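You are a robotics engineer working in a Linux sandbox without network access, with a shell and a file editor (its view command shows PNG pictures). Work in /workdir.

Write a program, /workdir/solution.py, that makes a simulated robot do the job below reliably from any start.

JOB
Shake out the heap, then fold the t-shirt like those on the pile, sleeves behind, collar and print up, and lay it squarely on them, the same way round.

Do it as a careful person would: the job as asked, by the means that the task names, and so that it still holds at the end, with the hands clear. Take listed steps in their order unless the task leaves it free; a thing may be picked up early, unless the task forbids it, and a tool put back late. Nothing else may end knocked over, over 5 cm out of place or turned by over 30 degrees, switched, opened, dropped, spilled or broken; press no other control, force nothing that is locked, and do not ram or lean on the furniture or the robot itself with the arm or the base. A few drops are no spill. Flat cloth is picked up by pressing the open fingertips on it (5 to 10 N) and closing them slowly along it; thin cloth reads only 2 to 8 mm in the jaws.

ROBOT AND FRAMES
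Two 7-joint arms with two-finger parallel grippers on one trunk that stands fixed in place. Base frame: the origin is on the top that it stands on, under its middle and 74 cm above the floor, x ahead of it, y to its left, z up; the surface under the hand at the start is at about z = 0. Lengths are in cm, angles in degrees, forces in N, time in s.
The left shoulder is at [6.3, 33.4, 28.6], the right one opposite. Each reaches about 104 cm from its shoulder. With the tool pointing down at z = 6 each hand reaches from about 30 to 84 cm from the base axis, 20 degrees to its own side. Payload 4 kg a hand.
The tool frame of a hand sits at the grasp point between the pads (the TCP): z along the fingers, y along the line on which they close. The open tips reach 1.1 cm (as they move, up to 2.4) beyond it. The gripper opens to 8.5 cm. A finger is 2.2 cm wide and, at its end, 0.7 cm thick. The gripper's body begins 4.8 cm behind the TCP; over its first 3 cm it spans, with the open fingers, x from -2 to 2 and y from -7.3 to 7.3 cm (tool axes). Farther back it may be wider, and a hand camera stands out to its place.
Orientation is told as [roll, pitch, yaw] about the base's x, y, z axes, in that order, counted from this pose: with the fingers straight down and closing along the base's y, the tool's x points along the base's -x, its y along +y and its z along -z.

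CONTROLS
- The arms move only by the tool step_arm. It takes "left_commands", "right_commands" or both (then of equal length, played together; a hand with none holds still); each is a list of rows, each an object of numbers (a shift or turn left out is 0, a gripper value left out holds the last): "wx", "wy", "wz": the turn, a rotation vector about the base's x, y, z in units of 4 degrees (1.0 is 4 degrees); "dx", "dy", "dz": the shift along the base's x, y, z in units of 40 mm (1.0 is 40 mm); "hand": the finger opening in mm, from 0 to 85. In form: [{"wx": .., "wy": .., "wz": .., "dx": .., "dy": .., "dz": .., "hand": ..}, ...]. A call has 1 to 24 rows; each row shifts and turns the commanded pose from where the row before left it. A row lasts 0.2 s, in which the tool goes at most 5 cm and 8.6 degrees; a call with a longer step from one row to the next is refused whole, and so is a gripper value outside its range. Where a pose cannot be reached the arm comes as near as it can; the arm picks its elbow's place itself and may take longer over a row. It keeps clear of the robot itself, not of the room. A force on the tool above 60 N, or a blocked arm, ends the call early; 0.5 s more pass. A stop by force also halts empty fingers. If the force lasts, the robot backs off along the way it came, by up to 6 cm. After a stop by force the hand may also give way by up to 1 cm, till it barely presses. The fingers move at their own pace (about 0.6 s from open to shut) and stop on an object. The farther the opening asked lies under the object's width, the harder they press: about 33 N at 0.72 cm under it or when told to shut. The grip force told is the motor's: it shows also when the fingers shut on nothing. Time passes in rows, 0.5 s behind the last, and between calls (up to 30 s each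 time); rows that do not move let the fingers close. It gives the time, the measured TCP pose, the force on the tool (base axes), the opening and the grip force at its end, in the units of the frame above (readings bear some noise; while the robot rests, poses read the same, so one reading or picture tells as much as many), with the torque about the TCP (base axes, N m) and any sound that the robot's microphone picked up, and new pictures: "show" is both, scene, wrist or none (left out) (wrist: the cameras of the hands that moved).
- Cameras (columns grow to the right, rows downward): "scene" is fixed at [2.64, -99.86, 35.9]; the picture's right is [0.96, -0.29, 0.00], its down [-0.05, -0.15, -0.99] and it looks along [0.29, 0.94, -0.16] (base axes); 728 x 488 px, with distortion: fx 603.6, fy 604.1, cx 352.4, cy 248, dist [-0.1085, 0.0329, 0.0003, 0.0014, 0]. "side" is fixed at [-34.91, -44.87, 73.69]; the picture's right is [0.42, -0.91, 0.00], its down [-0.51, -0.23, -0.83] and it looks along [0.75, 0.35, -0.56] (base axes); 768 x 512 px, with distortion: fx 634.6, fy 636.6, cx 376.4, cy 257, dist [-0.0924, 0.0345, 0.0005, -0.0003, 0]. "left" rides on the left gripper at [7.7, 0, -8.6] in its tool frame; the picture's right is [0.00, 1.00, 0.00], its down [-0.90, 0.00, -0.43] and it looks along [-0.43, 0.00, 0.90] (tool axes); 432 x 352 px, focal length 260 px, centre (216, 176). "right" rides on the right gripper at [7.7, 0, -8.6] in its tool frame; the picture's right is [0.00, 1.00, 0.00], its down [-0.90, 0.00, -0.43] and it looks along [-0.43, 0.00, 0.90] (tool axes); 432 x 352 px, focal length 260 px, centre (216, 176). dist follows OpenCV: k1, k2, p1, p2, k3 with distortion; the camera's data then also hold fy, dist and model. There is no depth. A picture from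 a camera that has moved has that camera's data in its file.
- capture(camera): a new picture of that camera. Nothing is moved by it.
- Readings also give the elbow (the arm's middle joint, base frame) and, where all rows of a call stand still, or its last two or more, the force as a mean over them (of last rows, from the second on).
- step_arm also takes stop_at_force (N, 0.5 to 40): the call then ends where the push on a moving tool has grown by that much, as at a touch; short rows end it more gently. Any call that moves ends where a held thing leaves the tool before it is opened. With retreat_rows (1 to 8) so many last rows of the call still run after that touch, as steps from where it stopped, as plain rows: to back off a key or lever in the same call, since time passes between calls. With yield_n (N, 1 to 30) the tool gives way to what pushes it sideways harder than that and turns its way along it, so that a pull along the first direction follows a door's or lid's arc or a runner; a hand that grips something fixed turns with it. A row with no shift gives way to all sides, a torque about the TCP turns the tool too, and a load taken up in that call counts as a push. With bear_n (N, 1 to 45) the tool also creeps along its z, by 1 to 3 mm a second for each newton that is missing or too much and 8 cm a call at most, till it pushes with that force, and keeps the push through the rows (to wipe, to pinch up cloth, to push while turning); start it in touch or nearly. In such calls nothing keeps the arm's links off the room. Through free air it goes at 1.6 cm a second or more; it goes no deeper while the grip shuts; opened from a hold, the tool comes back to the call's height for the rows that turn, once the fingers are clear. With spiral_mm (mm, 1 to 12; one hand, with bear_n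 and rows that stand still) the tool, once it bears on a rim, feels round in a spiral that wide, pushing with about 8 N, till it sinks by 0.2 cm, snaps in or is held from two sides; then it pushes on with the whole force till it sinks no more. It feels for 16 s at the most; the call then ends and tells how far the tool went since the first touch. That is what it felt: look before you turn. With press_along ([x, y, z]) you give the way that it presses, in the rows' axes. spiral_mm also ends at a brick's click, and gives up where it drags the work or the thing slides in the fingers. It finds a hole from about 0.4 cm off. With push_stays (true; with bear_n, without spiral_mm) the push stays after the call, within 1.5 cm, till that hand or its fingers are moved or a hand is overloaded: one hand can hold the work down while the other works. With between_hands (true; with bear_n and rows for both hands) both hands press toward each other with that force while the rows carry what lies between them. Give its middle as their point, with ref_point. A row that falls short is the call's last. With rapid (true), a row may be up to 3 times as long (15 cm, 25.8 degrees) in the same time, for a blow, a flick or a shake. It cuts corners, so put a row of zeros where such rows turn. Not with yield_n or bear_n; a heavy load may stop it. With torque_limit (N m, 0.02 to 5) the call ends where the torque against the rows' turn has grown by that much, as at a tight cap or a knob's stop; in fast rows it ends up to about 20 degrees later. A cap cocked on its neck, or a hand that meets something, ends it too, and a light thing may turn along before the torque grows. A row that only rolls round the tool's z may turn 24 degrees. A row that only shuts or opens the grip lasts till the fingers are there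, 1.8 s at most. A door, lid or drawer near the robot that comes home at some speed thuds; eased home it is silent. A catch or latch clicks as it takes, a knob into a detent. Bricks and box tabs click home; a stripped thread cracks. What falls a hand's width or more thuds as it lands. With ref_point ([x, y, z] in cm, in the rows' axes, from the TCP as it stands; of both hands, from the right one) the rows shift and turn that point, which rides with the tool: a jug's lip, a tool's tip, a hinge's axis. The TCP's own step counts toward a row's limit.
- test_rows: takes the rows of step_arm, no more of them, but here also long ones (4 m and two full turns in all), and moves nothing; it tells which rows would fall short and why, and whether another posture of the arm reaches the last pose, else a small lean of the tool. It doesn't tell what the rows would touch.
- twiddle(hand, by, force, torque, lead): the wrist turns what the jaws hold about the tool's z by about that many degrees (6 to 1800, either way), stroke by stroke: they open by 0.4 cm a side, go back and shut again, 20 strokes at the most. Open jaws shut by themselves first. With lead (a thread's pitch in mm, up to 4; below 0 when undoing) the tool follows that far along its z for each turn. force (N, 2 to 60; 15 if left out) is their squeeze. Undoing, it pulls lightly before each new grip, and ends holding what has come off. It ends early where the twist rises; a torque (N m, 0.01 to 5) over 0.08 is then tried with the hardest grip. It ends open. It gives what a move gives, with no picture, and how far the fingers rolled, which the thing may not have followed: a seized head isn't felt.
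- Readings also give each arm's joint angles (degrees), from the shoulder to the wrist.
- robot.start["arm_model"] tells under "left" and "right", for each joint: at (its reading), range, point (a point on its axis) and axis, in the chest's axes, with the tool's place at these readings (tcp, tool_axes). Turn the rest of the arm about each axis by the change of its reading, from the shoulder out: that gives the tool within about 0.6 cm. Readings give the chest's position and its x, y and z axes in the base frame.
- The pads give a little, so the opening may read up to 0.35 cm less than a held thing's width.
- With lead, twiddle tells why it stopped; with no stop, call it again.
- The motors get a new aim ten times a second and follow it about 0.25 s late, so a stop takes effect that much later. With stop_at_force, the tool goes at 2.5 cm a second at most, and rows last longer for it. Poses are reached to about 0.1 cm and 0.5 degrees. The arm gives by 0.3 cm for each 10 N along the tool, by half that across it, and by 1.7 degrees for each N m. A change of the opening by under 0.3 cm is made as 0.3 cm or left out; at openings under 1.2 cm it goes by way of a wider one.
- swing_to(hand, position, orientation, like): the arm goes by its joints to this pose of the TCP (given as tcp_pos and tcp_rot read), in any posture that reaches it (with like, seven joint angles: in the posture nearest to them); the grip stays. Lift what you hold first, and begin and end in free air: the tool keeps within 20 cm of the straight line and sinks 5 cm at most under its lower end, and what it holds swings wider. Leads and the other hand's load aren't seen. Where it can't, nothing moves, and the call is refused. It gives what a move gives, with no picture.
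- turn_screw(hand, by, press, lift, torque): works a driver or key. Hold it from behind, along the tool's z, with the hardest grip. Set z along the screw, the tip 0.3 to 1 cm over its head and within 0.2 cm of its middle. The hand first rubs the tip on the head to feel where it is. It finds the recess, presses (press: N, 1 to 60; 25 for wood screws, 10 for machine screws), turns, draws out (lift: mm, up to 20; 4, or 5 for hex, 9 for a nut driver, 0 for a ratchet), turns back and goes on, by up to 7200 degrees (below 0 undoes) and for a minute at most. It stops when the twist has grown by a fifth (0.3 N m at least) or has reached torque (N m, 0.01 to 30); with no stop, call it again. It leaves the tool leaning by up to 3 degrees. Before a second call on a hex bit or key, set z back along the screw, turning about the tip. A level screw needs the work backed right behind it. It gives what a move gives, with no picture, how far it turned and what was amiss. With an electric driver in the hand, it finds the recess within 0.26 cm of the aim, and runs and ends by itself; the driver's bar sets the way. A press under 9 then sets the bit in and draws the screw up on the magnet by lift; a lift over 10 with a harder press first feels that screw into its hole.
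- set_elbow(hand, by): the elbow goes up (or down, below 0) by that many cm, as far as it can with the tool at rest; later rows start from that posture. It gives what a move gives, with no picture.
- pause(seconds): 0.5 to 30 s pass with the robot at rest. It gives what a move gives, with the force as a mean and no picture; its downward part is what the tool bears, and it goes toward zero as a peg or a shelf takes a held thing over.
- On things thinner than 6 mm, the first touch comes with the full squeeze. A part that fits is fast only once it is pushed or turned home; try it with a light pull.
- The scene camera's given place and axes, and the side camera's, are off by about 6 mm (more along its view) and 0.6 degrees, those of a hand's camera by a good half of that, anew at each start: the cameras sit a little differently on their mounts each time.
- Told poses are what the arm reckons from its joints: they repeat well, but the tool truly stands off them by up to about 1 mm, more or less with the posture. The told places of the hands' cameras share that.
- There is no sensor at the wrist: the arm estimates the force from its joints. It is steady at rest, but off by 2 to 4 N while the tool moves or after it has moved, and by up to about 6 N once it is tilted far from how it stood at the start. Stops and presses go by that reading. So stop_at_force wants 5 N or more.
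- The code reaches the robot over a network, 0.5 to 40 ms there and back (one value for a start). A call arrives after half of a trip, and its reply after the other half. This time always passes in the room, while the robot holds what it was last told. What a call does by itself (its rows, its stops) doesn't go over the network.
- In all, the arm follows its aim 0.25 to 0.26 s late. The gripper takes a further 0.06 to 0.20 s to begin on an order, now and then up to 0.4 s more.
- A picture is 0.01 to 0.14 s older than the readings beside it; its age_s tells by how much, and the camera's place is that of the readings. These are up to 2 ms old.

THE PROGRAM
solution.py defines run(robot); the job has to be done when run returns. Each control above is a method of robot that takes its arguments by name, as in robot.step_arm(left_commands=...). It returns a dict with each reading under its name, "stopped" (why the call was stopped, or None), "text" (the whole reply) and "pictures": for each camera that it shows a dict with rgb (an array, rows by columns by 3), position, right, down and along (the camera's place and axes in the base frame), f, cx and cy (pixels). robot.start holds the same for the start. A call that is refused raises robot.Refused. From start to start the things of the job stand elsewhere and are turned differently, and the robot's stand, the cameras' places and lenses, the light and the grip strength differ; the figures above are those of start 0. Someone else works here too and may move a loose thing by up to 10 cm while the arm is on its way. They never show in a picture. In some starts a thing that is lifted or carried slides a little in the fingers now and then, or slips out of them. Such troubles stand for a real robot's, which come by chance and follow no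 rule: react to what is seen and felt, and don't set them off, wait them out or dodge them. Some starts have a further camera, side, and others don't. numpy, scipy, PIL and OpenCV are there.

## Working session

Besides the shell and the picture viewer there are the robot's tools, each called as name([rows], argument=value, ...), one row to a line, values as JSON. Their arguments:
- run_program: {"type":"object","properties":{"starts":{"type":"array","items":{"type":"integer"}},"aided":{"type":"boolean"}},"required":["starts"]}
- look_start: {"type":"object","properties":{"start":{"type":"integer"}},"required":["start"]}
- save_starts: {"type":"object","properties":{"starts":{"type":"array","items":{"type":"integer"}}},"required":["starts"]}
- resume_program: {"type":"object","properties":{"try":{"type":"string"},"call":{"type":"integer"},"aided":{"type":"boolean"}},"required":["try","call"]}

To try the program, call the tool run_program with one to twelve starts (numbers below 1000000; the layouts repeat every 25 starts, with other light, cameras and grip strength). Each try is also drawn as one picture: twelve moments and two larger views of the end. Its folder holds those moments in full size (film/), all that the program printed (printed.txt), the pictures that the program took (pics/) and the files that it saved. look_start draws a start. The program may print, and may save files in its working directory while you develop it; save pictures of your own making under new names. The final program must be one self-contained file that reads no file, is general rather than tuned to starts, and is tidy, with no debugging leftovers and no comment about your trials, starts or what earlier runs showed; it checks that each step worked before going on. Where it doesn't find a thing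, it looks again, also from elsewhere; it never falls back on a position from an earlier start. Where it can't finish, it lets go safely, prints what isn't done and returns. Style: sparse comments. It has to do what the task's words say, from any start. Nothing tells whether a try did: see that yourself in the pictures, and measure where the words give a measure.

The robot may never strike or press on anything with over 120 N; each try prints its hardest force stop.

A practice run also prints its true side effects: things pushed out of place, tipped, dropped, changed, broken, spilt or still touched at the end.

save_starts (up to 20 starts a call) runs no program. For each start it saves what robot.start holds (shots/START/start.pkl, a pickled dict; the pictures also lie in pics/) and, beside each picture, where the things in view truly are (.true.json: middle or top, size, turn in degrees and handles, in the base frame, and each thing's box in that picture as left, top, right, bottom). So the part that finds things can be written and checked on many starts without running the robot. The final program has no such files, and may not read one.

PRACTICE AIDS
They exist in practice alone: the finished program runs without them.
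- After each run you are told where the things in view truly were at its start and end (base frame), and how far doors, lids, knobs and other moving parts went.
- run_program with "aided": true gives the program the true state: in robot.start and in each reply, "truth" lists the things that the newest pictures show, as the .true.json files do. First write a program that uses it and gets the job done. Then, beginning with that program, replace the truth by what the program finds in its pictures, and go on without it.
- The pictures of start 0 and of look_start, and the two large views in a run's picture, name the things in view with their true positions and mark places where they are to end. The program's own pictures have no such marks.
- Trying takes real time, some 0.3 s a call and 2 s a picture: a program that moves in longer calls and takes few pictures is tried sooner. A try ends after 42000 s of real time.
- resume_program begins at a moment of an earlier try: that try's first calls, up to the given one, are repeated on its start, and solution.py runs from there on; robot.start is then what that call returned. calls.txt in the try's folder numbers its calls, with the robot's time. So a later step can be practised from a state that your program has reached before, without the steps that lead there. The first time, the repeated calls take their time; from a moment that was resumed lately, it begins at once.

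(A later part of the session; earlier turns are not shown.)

```bash
cd /workdir; ls; wc -l src/*.py solution.py; cat build.sh; cat dev/r0.py dev/v1.py
```

```text
__pycache__
build.sh
dev
pics
runs
shots
solution.py
src
src_v15
src_v28
src_v38
start0
   272 src/a_core.py
   171 src/b_motion.py
   243 src/c_vision.py
   145 src/d_shape.py
   122 src/e_look.py
   129 src/f_plan.py
   103 src/f_transfer.py
    63 src/g_hands.py
   378 src/h_job.py
    78 src/z_dev.py
  1738 solution.py
  3442 total
#!/bin/bash
cd /workdir; cat src/[a-y]_*.py src/z_dev.py "$@" > solution.py; python3 -m py_compile solution.py; date
# resumed-run harness
RUNNO = int(os.path.basename(os.getcwd())[:3]) if INRUN else 0
def resumed(robot, src):
    robot = Spy(robot); d = f'/workdir/runs/{src}'
    job = Job.__new__(Job)
    st = pickle.load(open(f'/workdir/shots/{START%25}/start.pkl', 'rb'))
    if 'arm_model' in robot.start: st = robot.start
    job.room = Room(st, Table(*pickle.load(open(d + '/v000.pkl', 'rb'))[4]))
    p = pickle.load(open(d + '/pile.pkl', 'rb')); dump('pile', p)
    job.room.pile = Pile(p['centre'], p['angle'], p['length'], p['width'], p['top'])
    job.rig = Rig(robot, job.room); job.eyes, job.planner = Eyes(job.rig), Planner(job.room); job.hands = Hands(job.rig, job.eyes)
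    job.places = job.expected = job.frame = None; job.folded, job.halved = frozenset(), False; job.history = []
    JOB.append(job); job.rig.settle(); job.eyes.confirm = lambda *a: None
    return job
SN = []
def snap(job, hand, tag, cams=('scene', 'side'), r=24):
    p = job.rig.now(hand)[:3] * [1, 1, .55]; ims = []
    for cam in cams:
        try: pic = job.rig.picture(cam)
        except Exception: continue
        u, v = project(pic, p); k = pic['f'] * r / rays(pic, p)[2]
        M = np.array([[k / 140, 0, u - k], [0, k / 140, v - k]], 'f4')
        im = cv2.warpAffine(pic['rgb'][..., ::-1], M, (280, 280), flags=cv2.WARP_INVERSE_MAP | cv2.INTER_CUBIC)
        cv2.putText(im, f'{RUNNO} {tag}', (2, 13), 0, .45, (0, 0, 255), 1); cv2.imwrite(f'snap_{len(SN):02d}.png', im); SN.append(1)
MOST_MOVES=10
_carry = Hands.carry
def _carry2(self, ways, part=slice(1, None), step=4.8):
    if JOB[0].history[-1] != 'stack' or not INRUN: return _carry(self, ways, part, step)
    w = ways['right']; n = len(w); lo, hi, _ = part.indices(n); cuts = sorted({lo, hi} | {k for k in (4, 17) if lo < k < hi})
    for i, j in zip(cuts, cuts[1:]):
        _carry(self, ways, slice(i, j), step)
        snap(JOB[0], 'right', f'{START} {j}', ('side',) if 'side' in self.rig.robot.start['pictures'] and w[-1, 0] < 0 and j > 4 else ('scene',), 22)
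Hands.carry = _carry2
_wrap(Rig, 'can_follow', lambda r, ok, w: log('CAN', ok))
```

```bash
cd /workdir; cat src/h_job.py
```

```text
# ---------------------------------------------------------------- the moves, as tracks

SLEEVE_GRIP = (14.0, 17.0)
SIDE_LINES = (-1.0, 0.35)  # narrower at the hem, where the flaps loosen while the shirt hangs
FOLD_GRIP = 6.5


def line_of(p, q, frame):
    """The middle of two pinches, the bearing across them, that bearing turned to the frame's, and their distance."""
    angle = bearing(p - q) - 90
    return (p + q) / 2, angle, angle + wrap(frame.angle - angle), np.linalg.norm(p - q)


def hem_tracks(p, q, inward, frame):
    """Lifts the shirt by its hem till it hangs free, and draws it down onto the frame; p ends on the frame's left."""
    middle, start, end, span = line_of(p, q, frame)
    peeled, top = middle + 8 * inward, frame.world((27.5, 0))
    down = [(frame.world((u, 0)), end, span + 1.5, z) for u, z in ((27.5, 47), (13.5, 34), (-1.5, 19), (-13.5, 7), (-18.5, 3))]
    return held_line((middle, start, span, PINCH_Z), (peeled, start, span + 1.5, 16),
                     ((peeled + top) / 2, (start + end) / 2, span + 1.5, 34), *down)


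def drape(frame, angle, span, low):
    stations = ((-15, 37), (-8, 15), (3, 7), (17, 3.5)) if low else ((-15, 37), (0, 21), (17, 3.5))
    return [(frame.world((u, 0)), angle, span, z) for u, z in stations]


def tip_tracks(p, q, frame, widest, low=False):
    """Lifts the shirt by two tips, spreads it in the air and draws it down onto the frame."""
    middle, start, end, span = line_of(p, q, frame)
    top = frame.world((-15, 0))
    return held_line((middle, start, span, PINCH_Z), (middle, start, span, 14), ((middle + top) / 2, (start + end) / 2, span, 28),
                     (top, end, span, 37), *drape(frame, end, max(widest, span), low))


def side_tracks(frame, side, half, grips):
    """Turns a side in; the grips (u, v) at the hem and the sleeve are given as for the left side."""
    return [arc(frame, -90 * side, (u, side * v), (u, side * (2 * line - v)), 0.8 * (v - line), 3.3, 25)
            for (u, v), line in zip(grips, np.add(half, SIDE_LINES))]


def collar_tracks(frame, grips, pile):
    """Turns the upper half over onto the lower, so that it is as long as the shirts on the pile."""
    line = HALF_LENGTH - pile.length + 0.25
    return [arc(frame, 180, (u, v), (2 * line - u, v), 15, 4.5, 20) for u, v in grips]


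class Places:
    """Knows the frames in which a shirt can be spread, folded and taken away."""

    UNFIT = 1500

    def __init__(self, room, planner):
        self.room, self.planner, self.pile, self.half = room, planner, room.pile, room.pile.width / 2
        ground = along(mirrored([(-23, 0), (-23, 17), (3, 17), (5, 21), (12, 22), (19, 14), (23, 5), (23, 0)]), 4)
        frames = [Frame((x, y), a) for x in range(22, 56, 3) for y in range(-24, 25, 3) for a in range(75, 290, 15)]
        xy = np.array([f.world(ground) for f in frames])
        free = np.minimum(room.around(np.dstack([xy, np.zeros(xy.shape[:2])])), room.pile.distance(xy))
        free = np.minimum(free, room.table.inside(xy) - 2).min(1)
        frames = [f for f, gap in zip(frames, free) if gap > 0]
        extra = 2 * np.maximum(3 - free[free > 0], 0) ** 2
        rough = extra + sum(planner.rough(np.array([f.carry(pair) for f in frames]))
                            for pair in np.array(self.folds(Frame((0, 0), 0)))[:, :, [0, -1]])
        self.frames, self.costs = [], []
        for _ in range(min(70, len(frames))):
            i = rough.argmin()
            self.frames.append(frames[i])
            self.costs.append(min(self.cost(frames[i]) + extra[i], self.UNFIT))
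            rough += self.nearness(frames[i], frames) * (4 + self.costs[-1] / 25)
            rough[i] = np.inf
        self.costs, angles = np.array(self.costs), np.array([f.angle for f in self.frames])
        for angle in set(angles[self.costs < self.costs.min() + 500]):
            frame = self.frames[np.where(angles == angle, self.costs, np.inf).argmin()]
            grips = frame.world([(-1, -FOLD_GRIP), (-1, FOLD_GRIP)])
            plans = Transfer(room, grips, Frame(self.pile.world((-9, 0)), self.pile.angle), self.pile.top).plans((45,))
            self.costs[angles == angle] += min([cost for cost, _ in plans] + [400])
        self.middle = np.mean([self.frames[i].centre for i in np.argsort(self.costs)[:8]], 0)

    def folds(self, frame, margin=0.0):
        return [*(side_tracks(frame, s, self.half, [(-20 - margin, 14.8 + margin), np.add(SLEEVE_GRIP, margin)]) for s in (1, -1)),
                collar_tracks(frame, [(18.3 + margin, s * (self.half - 2)) for s in (1, -1)], self.pile)]

    def total(self, moves):
        """The cost of some moves; infinite if there is no room for one of them."""
        total = 0
        for tracks in moves:
            total += self.planner.plan(tracks)[0] if total < np.inf else 0
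        return total

    def cost(self, frame):
        """The cost of all the moves in a frame, allowing for a shirt that comes to lie a little off."""
        p, q = frame.world([(-12, 14.7), (-12, -14.7)])
        total = self.total(self.folds(frame) + [hem_tracks(p, q, frame.u, frame)])
        if total < np.inf:
            for tracks in self.folds(frame, 1.5) + self.folds(Frame(frame.world((-2, 0)), frame.angle))[:2]:
                total += min(self.planner.plan(tracks)[0], 400) / 2
        return total

    @staticmethod
    def nearness(frame, frames):
        """1 for the frames that are much like this one, else 0."""
        return np.array([np.linalg.norm(f.centre - frame.centre) < 5 and abs(wrap(f.angle - frame.angle)) < 10 for f in frames], float)

    def suits(self, frame):
        """Whether a shirt can be folded where it lies; if not, frames like this one become dearer."""
        if abs(wrap(frame.angle)) > 62 and self.total(self.folds(frame)) < np.inf:
            return True
        self.costs += 150 * self.nearness(frame, self.frames)
        return False

    def best(self, options, most=np.inf):
        """The cheapest of options (cost, bearing, frame -> tracks) in any frame: the frame and the ways, or None."""
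        order = sorted((cost + extra + (wrap(frame.angle - angle) / 14) ** 2, i, k) for k, (extra, angle, _) in enumerate(options)
                       for i, (frame, cost) in enumerate(zip(self.frames, self.costs)) if cost < most)
        least, found = np.inf, None
        for cost, i, k in order:
            if cost + 15 > least:
                break
            more, ways = self.planner.plan(options[k][2](self.frames[i]))
            if cost + more < least:
                least, found = cost + more, (self.frames[i], ways)
        return found


# ---------------------------------------------------------------- the job

class Job:
    """Looks, tells how far the shirt has come, and makes the next move."""

    def __init__(self, robot):
        self.room = Room(robot.start, find_table(list(robot.start["pictures"].values())))
        self.rig = Rig(robot, self.room)
        self.eyes, self.planner = Eyes(self.rig), Planner(self.room)
        self.hands = Hands(self.rig, self.eyes)
        self.places = self.expected = self.frame = None
        self.folded, self.halved = frozenset(), False
        self.history = []

    def repeats(self, move):
        """How often this move was made since the last move of another kind."""
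        return len(list(itertools.takewhile(move.__eq__, self.history[::-1])))

    def plan(self, tracks, **options):
        ways = self.planner.plan(tracks, **options)[1]
        if ways is None:
            raise Trouble("no room for the arms")
        return ways

    def expect(self, frame, points=mirrored(PATTERN)):
        self.expected = frame.world(np.array(points) * 1.05)

    def find_pile(self):
        known = self.room.pile
        pile = (known and self.eyes.pile_at(known.centre)) or self.eyes.search(self.eyes.pile_at)
        if pile is None:
            raise Trouble("the pile was not found")
        self.room.pile = pile
        if self.places is None or np.linalg.norm(pile.centre - self.places.pile.centre) > 2:
            self.places = Places(self.room, self.planner)

    def find_shirt(self):
        shape = self.expected is not None and self.eyes.shirt_at(self.expected, 1.5 if self.halved else 0.4)
        shape = shape or self.eyes.search(self.eyes.shirt_at, self.room.pile)
        if shape is None:
            raise Trouble("the shirt was not found")
        self.expected = shape.outline[::len(shape.outline) // 16]
        return shape

    def spread(self, shape):
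        """The flat or partly folded shirt that the outline shows, or None."""
        half = self.room.pile.width / 2
        guesses = [(Frame(f.world((HALF_LENGTH, 0)), f.angle), frozenset()) for _, f, _ in shape.hems()[:2]]
        if self.frame:
            for folded in {self.folded, self.folded | {1}, self.folded | {-1}}:
                middle = self.frame.world((0, -3.8 * sum(folded)))
                guesses += [(self.frame, folded), (Frame(self.frame.centre + shape.centre - middle, self.frame.angle), folded)]
        spreads = [s for s in (Spread(shape, *guess, half) for guess in guesses) if s.good]
        return min(spreads, key=lambda s: s.misfit, default=None)

    def step(self):
        """Makes one move; tells whether the job is done."""
        if self.places is None:
            self.find_pile()
        shape = self.find_shirt()
        box = self.halved_box(shape)
        if box:
            return self.stack(shape, box)
        spread = self.spread(shape)
        self.halved = False
        self.frame, self.folded = (spread.frame, spread.folded) if spread else (None, frozenset())
        face_up = shape.chart.area(shape.sun) > 25
        if spread is None:
            self.unfold(shape, face_up)
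        elif not self.folded and (face_up or not self.places.suits(self.frame)):
            hem = Frame(self.frame.world((-HALF_LENGTH, 0)), self.frame.angle)
            self.lay_by_hem(shape, hem, 2 * HALF_WIDTH, face_up) or self.unfold(shape, face_up)
        elif len(self.folded) < 2:
            self.fold_side(shape, -1 if 1 in self.folded else 1)
        else:
            widest = max(self.frame.local(shape.outline), key=lambda uv: abs(uv[1]))
            if abs(widest[1]) > self.room.pile.width / 2 + 1.7 and self.repeats("tuck") < 3:
                self.tuck(shape, widest)
            else:
                self.fold_collar(shape)
        return False

    def unfold(self, shape, face_up):
        """Takes the hem if it shows, else the two outermost tips; draws the shirt into reach where need be."""
        hems = [h for h in shape.hems() if h[0] < 4.2 and self.repeats("hem") < 3]
        if hems and self.lay_by_hem(shape, *hems[0][1:], face_up):
            return
        peaks, turn = shape.corners(30)
        pairs = list(itertools.combinations(peaks, 2))
        doubt = 0.04 * min(self.repeats("tips"), 4)
        worth = [np.linalg.norm(shape.outline[i] - shape.outline[j]) * self.rig.random.normal(1, doubt)
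                 + 0.02 * (turn[i] + turn[j]) for i, j in pairs]
        pairs = [[shape.tip(i) for i in pairs[k]] for k in np.argsort(worth)[::-1]]
        if not any(self.shake_out(shape, *pair) for pair in pairs[:1 + 3 * max(self.repeats("draw") - 1, 0)]):
            self.draw(shape, pairs[0])

    def shake_out(self, shape, p, q):
        table = self.room.table
        p, q = sorted((p, q), key=lambda xy: table.local(xy)[1])
        if self.planner.plan([t[:2] for t in tip_tracks(p, q, table, 0)])[1] is None:
            return False
        rolled = self.repeats("tips") > 0 and shape.area < 650
        # A shirt that is wound round the line between its tips unwinds when it is drawn the right way over the table.
        back = 180 * (rolled and self.repeats("tips") % 2)
        found = self.places.best([(extra, bearing(a - b) - 90, lambda f, a=a, b=b: tip_tracks(
            *(a, b)[::-1 if back else 1], Frame(f.centre, f.angle + back), 44, rolled)) for extra, a, b in ((0, p, q), (150, q, p))])
        if found is None:
            return False
        frame, ways = Frame(found[0].centre, found[0].angle + back), found[1]
        self.history.append("tips")
        self.hands.approach(ways, shape)
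        self.hands.pinch(ways)
        self.expect(frame, mirrored([(-17, 18), (18, 24)]))
        self.hands.carry(ways, slice(1, 4))
        self.hands.stretch(44)
        self.hands.shake()
        held = {h: self.rig.now(h) for h in sorted(HANDS, key=lambda h: -frame.local(self.rig.now(h))[1])}
        span = np.linalg.norm(held["left"][:2] - held["right"][:2])
        down = self.planner.plan(held_line(*drape(frame, frame.angle, span, rolled)), hands=tuple(held), held=held)[1]
        self.hands.carry(down or {h: w[4:] for h, w in ways.items()}, slice(0, None))
        self.hands.release(ways)
        return True

    def lay_by_hem(self, shape, hem, width, flip):
        corners = []
        for side in (1, -1):
            corner = hem.world((3, side * (width / 2 - 2)))
            corner = shape.inset(corner, side * hem.v, 1.5)
            corners.append(shape.inset(corner, -hem.u, 1.3 + 0.3 * self.repeats("hem")))
        p, q = corners[::-1] if flip else corners
        if self.planner.plan([t[:2] for t in hem_tracks(p, q, hem.u, hem)])[1] is None:
            return False
        found = self.places.best([(0, bearing(p - q) - 90, lambda f: hem_tracks(p, q, hem.u, f))], Places.UNFIT)
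        if found is None:
            return False
        frame, ways = found
        self.history.append("hem")
        self.hands.approach(ways, shape)
        self.hands.pinch(ways)
        self.expect(frame)
        self.hands.carry(ways, slice(1, 4))
        self.hands.carry(ways, slice(4, None))
        self.hands.release(ways)
        return True

    def draw(self, shape, tips):
        """Draws the shirt toward the working place: by the tip that is harder to reach, else by any part that can be."""
        p, q = sorted(tips, key=lambda xy: -xy[1])
        middle = self.places.middle + self.rig.random.normal(0, 1.5 * min(self.repeats("draw"), 4), 2)
        reach, shift = 17 * unit(unit(p - q) + [0, 1]), middle - shape.centre
        self.history.append("draw")

        def rank(pull):
            hand, tip, target = pull
            cost = self.planner.plan([track(Frame(tip, bearing(reach)), 90, (0, 0, PINCH_Z), (0, 0, 14))], (hand,))[0]
            return np.linalg.norm(target - tip) < 6, unit(target - tip) @ unit(shape.centre - tip) > 0.5, -cost

        others = [shape.tip(i) for i in sorted(shape.corners(25)[0], key=lambda i: -shape.outline[i] @ shift)] + [shape.centre]
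        pulls = [pull[1:] for pull in sorted(zip(HANDS, (p, q), (middle + reach, middle - reach)), key=rank)]
        for grip, target in pulls + [(xy, xy + shift) for xy in others]:
            far = np.linalg.norm(target - grip)
            line = track(Frame(grip, bearing(target - grip)), 0, (0, 0, PINCH_Z), *[(s * far, 0, 7) for s in (0.1, 0.5, 0.9)], (far, 0, 3.5))
            ways = self.planner.plan([line], turns=(0, 30, -30, 60, -60, 90))[1]
            if ways:
                self.hands.approach(ways, shape)
                self.hands.pinch(ways)
                self.expected = np.vstack([self.expected + 0.3 * (target - grip), target])
                self.hands.carry(ways)
                self.hands.release(ways, 40)
                return
        raise Trouble("the shirt is out of reach")

    def turn_over(self, shape, tracks, step):
        ways = self.plan(tracks)
        self.hands.approach(ways, shape)
        self.hands.pinch(ways)
        self.hands.carry(ways, step=step)
        self.hands.release(ways)

    def fold_side(self, shape, side):
        frame, move = self.frame, f"side {side}"
        deeper = 0.3 * min(self.repeats(move), 2)
        corner = shape.inset(frame.world((-19, side * 13)), -frame.u, 1.9)
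        corner = shape.inset(corner, side * frame.v, 1.2 + deeper)
        sleeve = shape.inset(frame.world(np.multiply(SLEEVE_GRIP, (1, side))), frame.u, 1.6 + deeper)
        self.history.append(move)
        self.turn_over(shape, side_tracks(frame, side, self.room.pile.width / 2, frame.local([corner, sleeve]) * [1, side]), 3)

    def tuck(self, shape, tip):
        """Turns in a sleeve that sticks out of a folded side."""
        self.history.append("tuck")
        half, side, u, v = self.room.pile.width / 2, np.sign(tip[1]), tip[0], abs(tip[1]) - 1.2
        self.turn_over(shape, [arc(self.frame, -90 * side, (u, side * v), (u, side * min(2 * half - v - 3, half - 4)), 4, 4.0, 20)], 3)

    def fold_collar(self, shape):
        frame, half = self.frame, self.room.pile.width / 2
        corners = [shape.inset(frame.world((16, s * (half - 2))), s * frame.v, 2.0) for s in (1, -1)]
        corners = [shape.inset(c, frame.u, 1.7 + 0.3 * min(self.repeats("half"), 2)) for c in corners]
        self.history.append("half")
        self.halved = True
        self.turn_over(shape, collar_tracks(frame, frame.local(corners), self.room.pile), 3.5)
        self.expect(frame, mirrored([(-23, half + 1), (1, half + 1)]))

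    def halved_box(self, shape):
        """The frame of the finished fold, with u toward the collar, or None if it is not like those on the pile."""
        pile, chart = self.room.pile, shape.chart
        if not (self.halved and chart.area(shape.sun) > 25):
            return None
        box, (length, width) = box_of(chart.xy[shape.mask], bearing(shape.centre - chart.middle(shape.sun)))
        self.measured = length, width, shape.area / length / width, box.local(chart.middle(shape.sun))
        fits = abs(length - pile.length) < 3.5 and abs(width - pile.width) < 3.5 and shape.area > 0.8 * length * width
        return box if fits else None

    def stack(self, shape, box):
        """Carries the folded shirt by its fold onto the pile; failing that, to a place from which it can go on."""
        depth = 0.3 + 0.4 * min(self.repeats("stack"), 2)
        self.history.append("stack")
        self.find_pile()
        pile, places = self.room.pile, self.places
        grips = [shape.inset(box.world((-9, s * FOLD_GRIP)), -box.u, depth) for s in (1, -1)]
        goals = [(Frame(pile.world(box.local(np.mean(grips, 0)) + [1.5, 0]), pile.angle), pile.top)]
        goals += [(Frame(places.frames[i].centre, places.frames[i].angle + 180), 0.0) for i in np.argsort(places.costs)[:5]]
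        for goal, level in goals:
            for _, ways in Transfer(self.room, grips, goal, level).plans():
                self.hands.approach(ways, shape)
                if self.rig.can_follow(ways):
                    self.hands.pinch(ways)
                    self.hands.carry(ways, slice(1, Transfer.FREE.stop + 1), 3.5)
                    self.rig.settle()
                    self.hands.carry(ways, slice(Transfer.FREE.stop + 1, None), 2.5)
                    self.hands.release(ways, 35)
                    self.expect(goal, mirrored([(-3, 10), (21, 10)]))
                    return level > 0
        raise Trouble("no way to the pile")


def run(robot):
    job, trouble = Job(robot), None
    for hand in HANDS:
        job.rig.raise_elbow(hand)
    for _ in range(MOST_MOVES):
        try:
            if job.step():
                return
        except (Trouble, robot.Refused) as error:
            trouble = error
            with contextlib.suppress(robot.Refused):
                job.hands.let_go()
    print(f"Not done: the shirt is not folded and on the pile ({trouble}).")


MOST_MOVES = 30
```

```bash
cd /workdir; ./build.sh dev/r0.py dev/v1.py; cat src/z_dev.py; cat src/g_hands.py src/f_transfer.py
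```

```text
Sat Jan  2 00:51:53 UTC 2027


# ---- development only
import os, sys, time, pickle, traceback
INRUN = 'runs' in os.getcwd()
LOG = open('log.txt', 'w', buffering=1) if INRUN else sys.stdout
START = int(os.getcwd().split('start')[-1].split('_')[0]) if INRUN and 'start' in os.getcwd() else 0
T0 = time.time()
np.set_printoptions(precision=1, suppress=True, linewidth=200)
def log(*a): LOG.write(' '.join(map(str, a)) + '\n')
class Spy:
    def __init__(s, robot): s.r = robot; s.start = robot.start; s.Refused = robot.Refused; s.n = 0; s.truth = {}; s.note(robot.start)
    def note(s, r):
        for t in r.get('truth') or []:
            if 'own_corners' in t: s.truth = t
    def __getattr__(s, name):
        def call(**kw):
            r = getattr(s.r, name)(**kw); s.n += 1; s.note(r)
            who = [f.name for f in traceback.extract_stack()[:-1] if f.name not in ('play', 'follow', 'call', '<module>')][-3:]
            if 'left_tcp_pos' in r and name != 'capture':
                n = max([len(v) for v in kw.values() if isinstance(v, list)] + [0])
                hs = [h for h in HANDS if h + '_commands' in kw or kw.get('hand') == h]
                log(f"#{s.n} [{time.time()-T0:.0f}s t={r['t']:.1f}] {name}/{n} {'>'.join(who)} {r['stopped'] or ''} " + ' | '.join(
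                    f"{h[0]} {np.round(r[h+'_tcp_pos'],1).tolist()} F{r[h+'_force']} w{r[h+'_width']}/{r[h+'_finger_force']} q{np.round(r[h+'_joint angles']).astype(int).tolist()}" for h in hs))
            else: log(f"#{s.n} {name} {kw.get('camera','')} {'>'.join(who)}")
            return r
        return call
def dump(name, obj): pickle.dump(obj, open(name + '.pkl', 'wb'))
_View_init = View.__init__
VIEWS = []
def _view_init(self, pic, room, poses, own=None):
    _View_init(self, pic, room, poses, own)
    self.id = len(VIEWS); VIEWS.append(1)
    if INRUN:
        q = {k: v for k, v in pic.items() if k != 'rgb'}
        dump(f'v{self.id:03d}', (q, cv2.imencode('.png', pic['rgb'])[1], poses, own, (room.table.centre, room.table.angle)))
View.__init__ = _view_init
def _wrap(cls, name, after):
    f = getattr(cls, name)
    def g(self, *a, **k):
        r = f(self, *a, **k); after(self, r, *a); return r
    g.__name__ = name; setattr(cls, name, g)
LOOKS = []
def _looked(job, s):
    t = job.rig.robot.truth; n = len(LOOKS); LOOKS.append(1)
    log('LOOK', n, f'area {s.area:.0f} sun {s.chart.area(s.sun):.0f} at', s.centre, 'views', len(s.chart.views), 'hems', [round(float(h[0]), 1) for h in s.hems()[:2]], 'open', t.get('lies_open'), 'top', t.get('top_z'))
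    if INRUN: dump(f'look_{n}', (s.chart.views[0].id, t, s.centre)); dump(f'shape_{n}', (s.outline, [v.id for v in s.chart.views], len(job.history)))
def _sp(job, s, *a):
    if s: log('SPREAD', sorted(s.folded), s.frame.centre, round(s.frame.angle), f'misfit {s.misfit:.2f} missing {s.missing:.1f} beyond {s.beyond:.1f} hem {s.hem.min():.1f}..{s.hem.max():.1f} sides', [np.percentile(v, [0, 50, 100]).round(1).tolist() for v in s.sides.values()])
def _ap(hands, r, ways, *a):
    log('MOVE', JOB[0].history[-1], {h[0]: (w[0, :4].round(1).tolist(), w[-1, :3].round(1).tolist()) for h, w in ways.items()})
    if INRUN: dump(f'move_{len(LOOKS)-1}', (JOB[0].history[-1], ways))
JOB = []
_wrap(Job, 'find_shirt', _looked); _wrap(Job, 'spread', _sp); _wrap(Hands, 'approach', _ap)
_wrap(Job, '__init__', lambda j, r, *a: (JOB.append(j), log('TABLE', j.room.table.centre, j.room.table.angle)))
_wrap(Job, 'find_pile', lambda j, r: (log('PILE', j.room.pile.centre, np.array([j.room.pile.angle, j.room.pile.length, j.room.pile.width, j.room.pile.top])), INRUN and dump('pile', vars(j.room.pile))))
_wrap(Places, 'best', lambda p, r, *a: log('FRAME', r and (r[0].centre, r[0].angle, round(p.costs[p.frames.index(r[0])]))))
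_wrap(Job, 'halved_box', lambda j, r, *a: hasattr(j, 'measured') and log('HALVED', bool(r), r and (r.centre, round(r.angle)), np.array(j.__dict__.get('measured')[:3]) * [1, 1, 100], j.__dict__.pop('measured')[3]))
_step = Job.step
def _logged_step(job):
    try: return _step(job)
    except (Trouble, job.rig.robot.Refused) as e:
        log('TROUBLE', e, '<', '<'.join(f.name for f in traceback.extract_tb(e.__traceback__)[:1:-1] if f.name != 'g')); raise
Job.step = _logged_step
_run = run
def run(robot):
    robot = Spy(robot)
    try: _run(robot)
    except Exception: log('CRASH', traceback.format_exc()); raise
    log('HISTORY', JOB[0].history)
    after(JOB[0])
def after(job):
    pile = job.room.pile
    for k, sl in enumerate([(0, 0), .55 * pile.v, .55 * pile.u]):
        try: v = job.eyes.look_at(at(pile.centre, 5), 45 - 5 * (k > 0), sl)
        except Trouble: continue
        log('END', v.id, job.rig.robot.truth)
        if INRUN: dump(f'look_e{k}', (v.id, job.rig.robot.truth, pile.centre))


# ---------------------------------------------------------------- handling cloth

class Hands:
    """Pinches, carries and lets go."""

    def __init__(self, rig, eyes):
        self.rig, self.eyes = rig, eyes

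    def approach(self, ways, shape, opening=35):
        self.rig.bring({h: np.vstack([lifted(w[0], HOVER), w]) for h, w in in_rows(ways).items()}, opening)
        self.eyes.confirm(shape, ways)

    def pinch(self, ways, force=7):
        self.rig.follow({h: w[0] for h, w in ways.items()}, step=4)
        press = dict(bear_n=force, press_along=[0, 0, -1]) if force else {}
        self.rig.play({h: [{}, {}, {"hand": 0}] for h in ways}, **press)
        self.check(ways)

    def check(self, hands):
        for hand in hands:
            if self.rig.width(hand) < 0.06:
                raise Trouble(f"the {hand} hand holds nothing")

    def carry(self, ways, part=slice(1, None), step=4.8):
        self.rig.follow({h: w[part] for h, w in ways.items()}, step)

    def stretch(self, most):
        """Draws the hands apart till the cloth is taut, and eases it again."""
        left, right = (self.rig.now(h)[:2] for h in HANDS)
        gain = (most - np.linalg.norm(left - right)) / 2
        out = {h: s * np.r_[unit(left - right), 0, 0, 0, 0] for h, s in zip(HANDS, (1, -1))}
        if gain > 0.5:
            ways = in_rows({h: [self.rig.now(h), self.rig.now(h) + gain * d] for h, d in out.items()}, 1.0)
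            if self.rig.play({h: self.rig.rows(w) for h, w in ways.items()}, stop_at_force=7):
                self.rig.follow({h: self.rig.now(h) - EASE * d for h, d in out.items()})

    def shake(self):
        rows = [{"dz": z} for z in (-1.8, 0, 1.8, 0)] * 2
        self.rig.play({h: rows for h in HANDS}, rapid=True)

    def release(self, hands, opening=30, away=(0.0, 0.0)):
        self.rig.play({h: [{"hand": opening}] for h in hands})
        self.rig.follow({h: [lifted(self.rig.now(h), z) + np.r_[away, 0, 0, 0, 0] for z in (3, HOVER)] for h in hands})

    def let_go(self):
        """Sets down whatever the hands hold, opens them and lifts them clear."""
        rig = self.rig
        rig.settle()
        holding = [h for h in HANDS if rig.holds(h)]
        drop = min([rig.now(h)[2] - 6 for h in holding], default=0)
        for drop in np.arange(drop, 2, -4):
            ways = in_rows({h: [rig.now(h), lifted(rig.now(h), -drop * (h in holding))] for h in HANDS}, 2.0)
            if rig.room.spare(ways) > -1.5:
                rig.play({h: rig.rows(ways[h]) for h in holding}, stop_at_force=10)
                break
        shut = [h for h in HANDS if rig.width(h) < 2.5 or h in holding]
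        if shut:
            rig.play({h: [{"hand": max(35, 10 * rig.width(h) + 20)}] for h in shut})
        low = [h for h in HANDS if rig.now(h)[2] < 12]
        if low:
            rig.play({h: [{"dz": 0.8}] * 3 for h in low})


class Transfer:
    """Plans how both hands take the folded shirt by its fold, let it hang, and lay it on the pile.

    A station is the middle (x, y, z) between the pinches, the collar's bearing, and for each hand its pitch about
    the fold, its yaw and its roll. The stations are moved till the arms and the cloth have room.
    """

    HANG, FREE = 22.0, slice(4, 13)
    BEYOND = 3.5  # the cloth leaves the fingers this far beyond the TCP
    LIFT = ((0, PINCH_Z), (1.5, 9), (3, 17), (5, 25))
    LAY = ((26, 24), (21.5, 22), (17, 19.5), (12.5, 15.5), (8, 11.5), (4, 7.7), (0, 4))

    def __init__(self, room, grips, goal, level):
        """The grips are the left and the right hand's; the goal is a frame for their middle, on a top at that level."""
        self.room, self.goal, self.span = room, goal, np.linalg.norm(grips[0] - grips[1])
        start = Frame(np.mean(grips, 0), bearing(grips[0] - grips[1]) - 90)
        turned = start.angle + wrap(goal.angle - start.angle)
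        first = [(*start.world((u, 0)), z, start.angle) for u, z in self.LIFT]
        last = [(*goal.world((u, 0)), level + z, turned) for u, z in self.LAY]
        line = np.vstack([first, np.linspace(first[-1], last[0], 11)[1:-1], last])
        self.aim = np.c_[line, np.zeros((len(line), 6))]
        self.aim[self.FREE, 2] = 29
        firm = np.array([100, 1, 0.4, 0.15] + [0] * 9 + [0.2, 0.4, 0.7, 1, 1, 1, 1])
        self.hold = np.c_[np.outer(firm, [2, 2, 3, 0.7]), np.tile((0.02, 0.04, 0.02), (len(line), 2))]
        self.hold[self.FREE, 2] = 0.1
        self.hold[0, 4:] = (30, 0.1, 0.06) * 2

    def ways(self, x, flips):
        ways = {}
        for hand, side, flip, turns in zip(HANDS, (1, -1), flips, np.split(x[:, 4:], 2, 1)):
            angle, (pitch, yaw, roll) = np.radians(x[:, 3]), np.radians(turns).T
            axes = about(2, angle) @ about(1, pitch) @ about(2, yaw + np.pi / 2) @ about(1, roll) @ about(2, flip * np.pi)
            held = x[:, :3] + side * self.span / 2 * np.c_[heading(x[:, 3] + 90).T, 0 * angle]
            ways[hand] = poses_of(held + self.BEYOND * (axes[:, :, 2] - UP), axes @ DOWN_POSE)
        return ways

    def survey(self, x, flips):
        """For each station the joint angles, and then all the gaps that must stay open."""
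        room, pile = self.room, self.room.pile
        gaps, balls, joints = zip(*(room.gaps(*item) for item in self.ways(x, flips).items()))
        palms = np.concatenate([b[:, 12:18] for b in balls], 1)
        over_pile = palms[..., 2] - pile.top - 3 + np.maximum(pile.distance(palms), 0)
        apart = np.linalg.norm(balls[0][:, :, None] - balls[1][:, None], axis=-1) - Arm.RADII - Arm.RADII[:, None]
        links = np.concatenate([b[:, :8] for b in balls], 1)
        before_mast = links[..., 0] + (links[..., 2] - 11) / 4 + 2.5 * np.maximum(np.abs(links[..., 1]) - 4, 0) - 6
        u, v = heading(x[:, 3]).T, heading(x[:, 3] + 90).T
        cloth = np.stack([np.c_[x[:, :2] + s * v + np.maximum(down + 2 - x[:, 2:3], 0) * u, np.maximum(x[:, 2] - down, 2)]
                          for s in (-8, 0, 8) for down in (5, 13, 21)], 1)
        hem = x[:, 2] - self.HANG - pile.top + np.maximum(pile.distance(x[:, :2]) - 3, 0)
        return np.c_[*joints, *gaps, over_pile, apart.min(2) - room.GAP, before_mast, room.around(cloth) - 1.5, hem]

    def plans(self, pitches=(45, 0, 75)):
        """The costs and ways of the plans for which there is room, the best first."""
        found = []
        for pitch, flips in itertools.product(pitches, itertools.product((0, 1), repeat=2)):
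            cost, x = self.solve(flips, pitch)
            ways, between = self.ways(x, flips), self.survey(np.linspace(x[:-1], x[1:], 4).reshape(-1, 10), flips)
            if between[:, 12:-1].min() > -1.5 and self.room.spare(in_rows(ways)) > -1.2:
                found.append((cost, ways))
        return sorted(found, key=lambda f: f[0])

    def solve(self, flips, pitch):
        """Gives the cost and the stations. The first guess leans the left hand by the pitch."""
        x, count = self.aim.copy(), len(self.aim)
        if self.goal.centre[0] < 0 and self.goal.centre[1] > -30:
            gap = self.room.arms["right"].shoulder[:2] / 2  # between the mast and the right arm
            x[self.FREE, :2] += np.sin(np.linspace(0, np.pi, 11)[1:-1, None]) * (gap - x[self.FREE, :2].mean(0))
        x[:, [6, 9]] = 20, -15
        x[:, 4] = pitch * np.clip(np.linspace(-1, 1, count), 0, 1)
        step = np.diff(np.eye(count), axis=0)
        twists = np.kron(np.eye(count) - np.eye(count)[0], np.diag([0] * 4 + [0, 0.04, 0.04] * 2))
        bends = np.vstack([twists, np.kron(step, np.diag([0.15] * 3 + [0.06] + [0.05] * 6))])
        stiff, hold, steps = bends.T @ bends, self.hold.ravel() ** 2, np.kron(step, np.eye(12))

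        def judge(x):
            nudged = (x + 0.02 * np.eye(11, 10, -1)[:, None]).reshape(-1, 10)
            joints, gaps = np.split(self.survey(nudged, flips).reshape(11, count, -1), [12], -1)
            gaps[:, :self.FREE.start, -1] = gaps[:, self.FREE.stop:, -1] = 9
            lack = 0.5 * np.maximum(2 - gaps, 0) + 2.5 * np.maximum(0.6 - gaps, 0)
            slopes = np.moveaxis(lack[1:] - lack[0], 0, 1) / 0.02
            jumps = steps @ joints[0].ravel()
            rates = np.clip(linalg.block_diag(*np.moveaxis(joints[1:] - joints[0], 0, -1)) / 0.02, -50, 50)
            fast = np.abs(jumps) > 30
            rates = (0.01 + 0.1 * fast)[:, None] * (steps @ rates)
            jumps = 0.01 * jumps + 0.1 * fast * (jumps - 30 * np.sign(jumps))
            flat, off = x.ravel(), (x - self.aim).ravel()
            return ((lack[0] ** 2).sum() + jumps @ jumps + flat @ stiff @ flat + hold @ off ** 2,
                    (slopes @ lack[0][..., None]).ravel() + jumps @ rates + stiff @ flat + hold * off,
                    linalg.block_diag(*slopes @ np.swapaxes(slopes, 1, 2)) + rates.T @ rates + stiff + np.diag(hold))

        now, damping = judge(x), 0.3
        for _ in range(80):
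            tried = x - np.linalg.solve(now[2] + damping * np.diag(np.tile([1] * 3 + [0.1] * 7, count)), now[1]).reshape(x.shape)
            new = judge(tried)
            if new[0] >= now[0]:
                damping = damping * 4 + 0.01
                continue
            gain, x, now, damping = now[0] - new[0], tried, new, damping / 2.5
            if gain < 0.001 * now[0] and damping < 0.1:
                break
        return now[0], x
```

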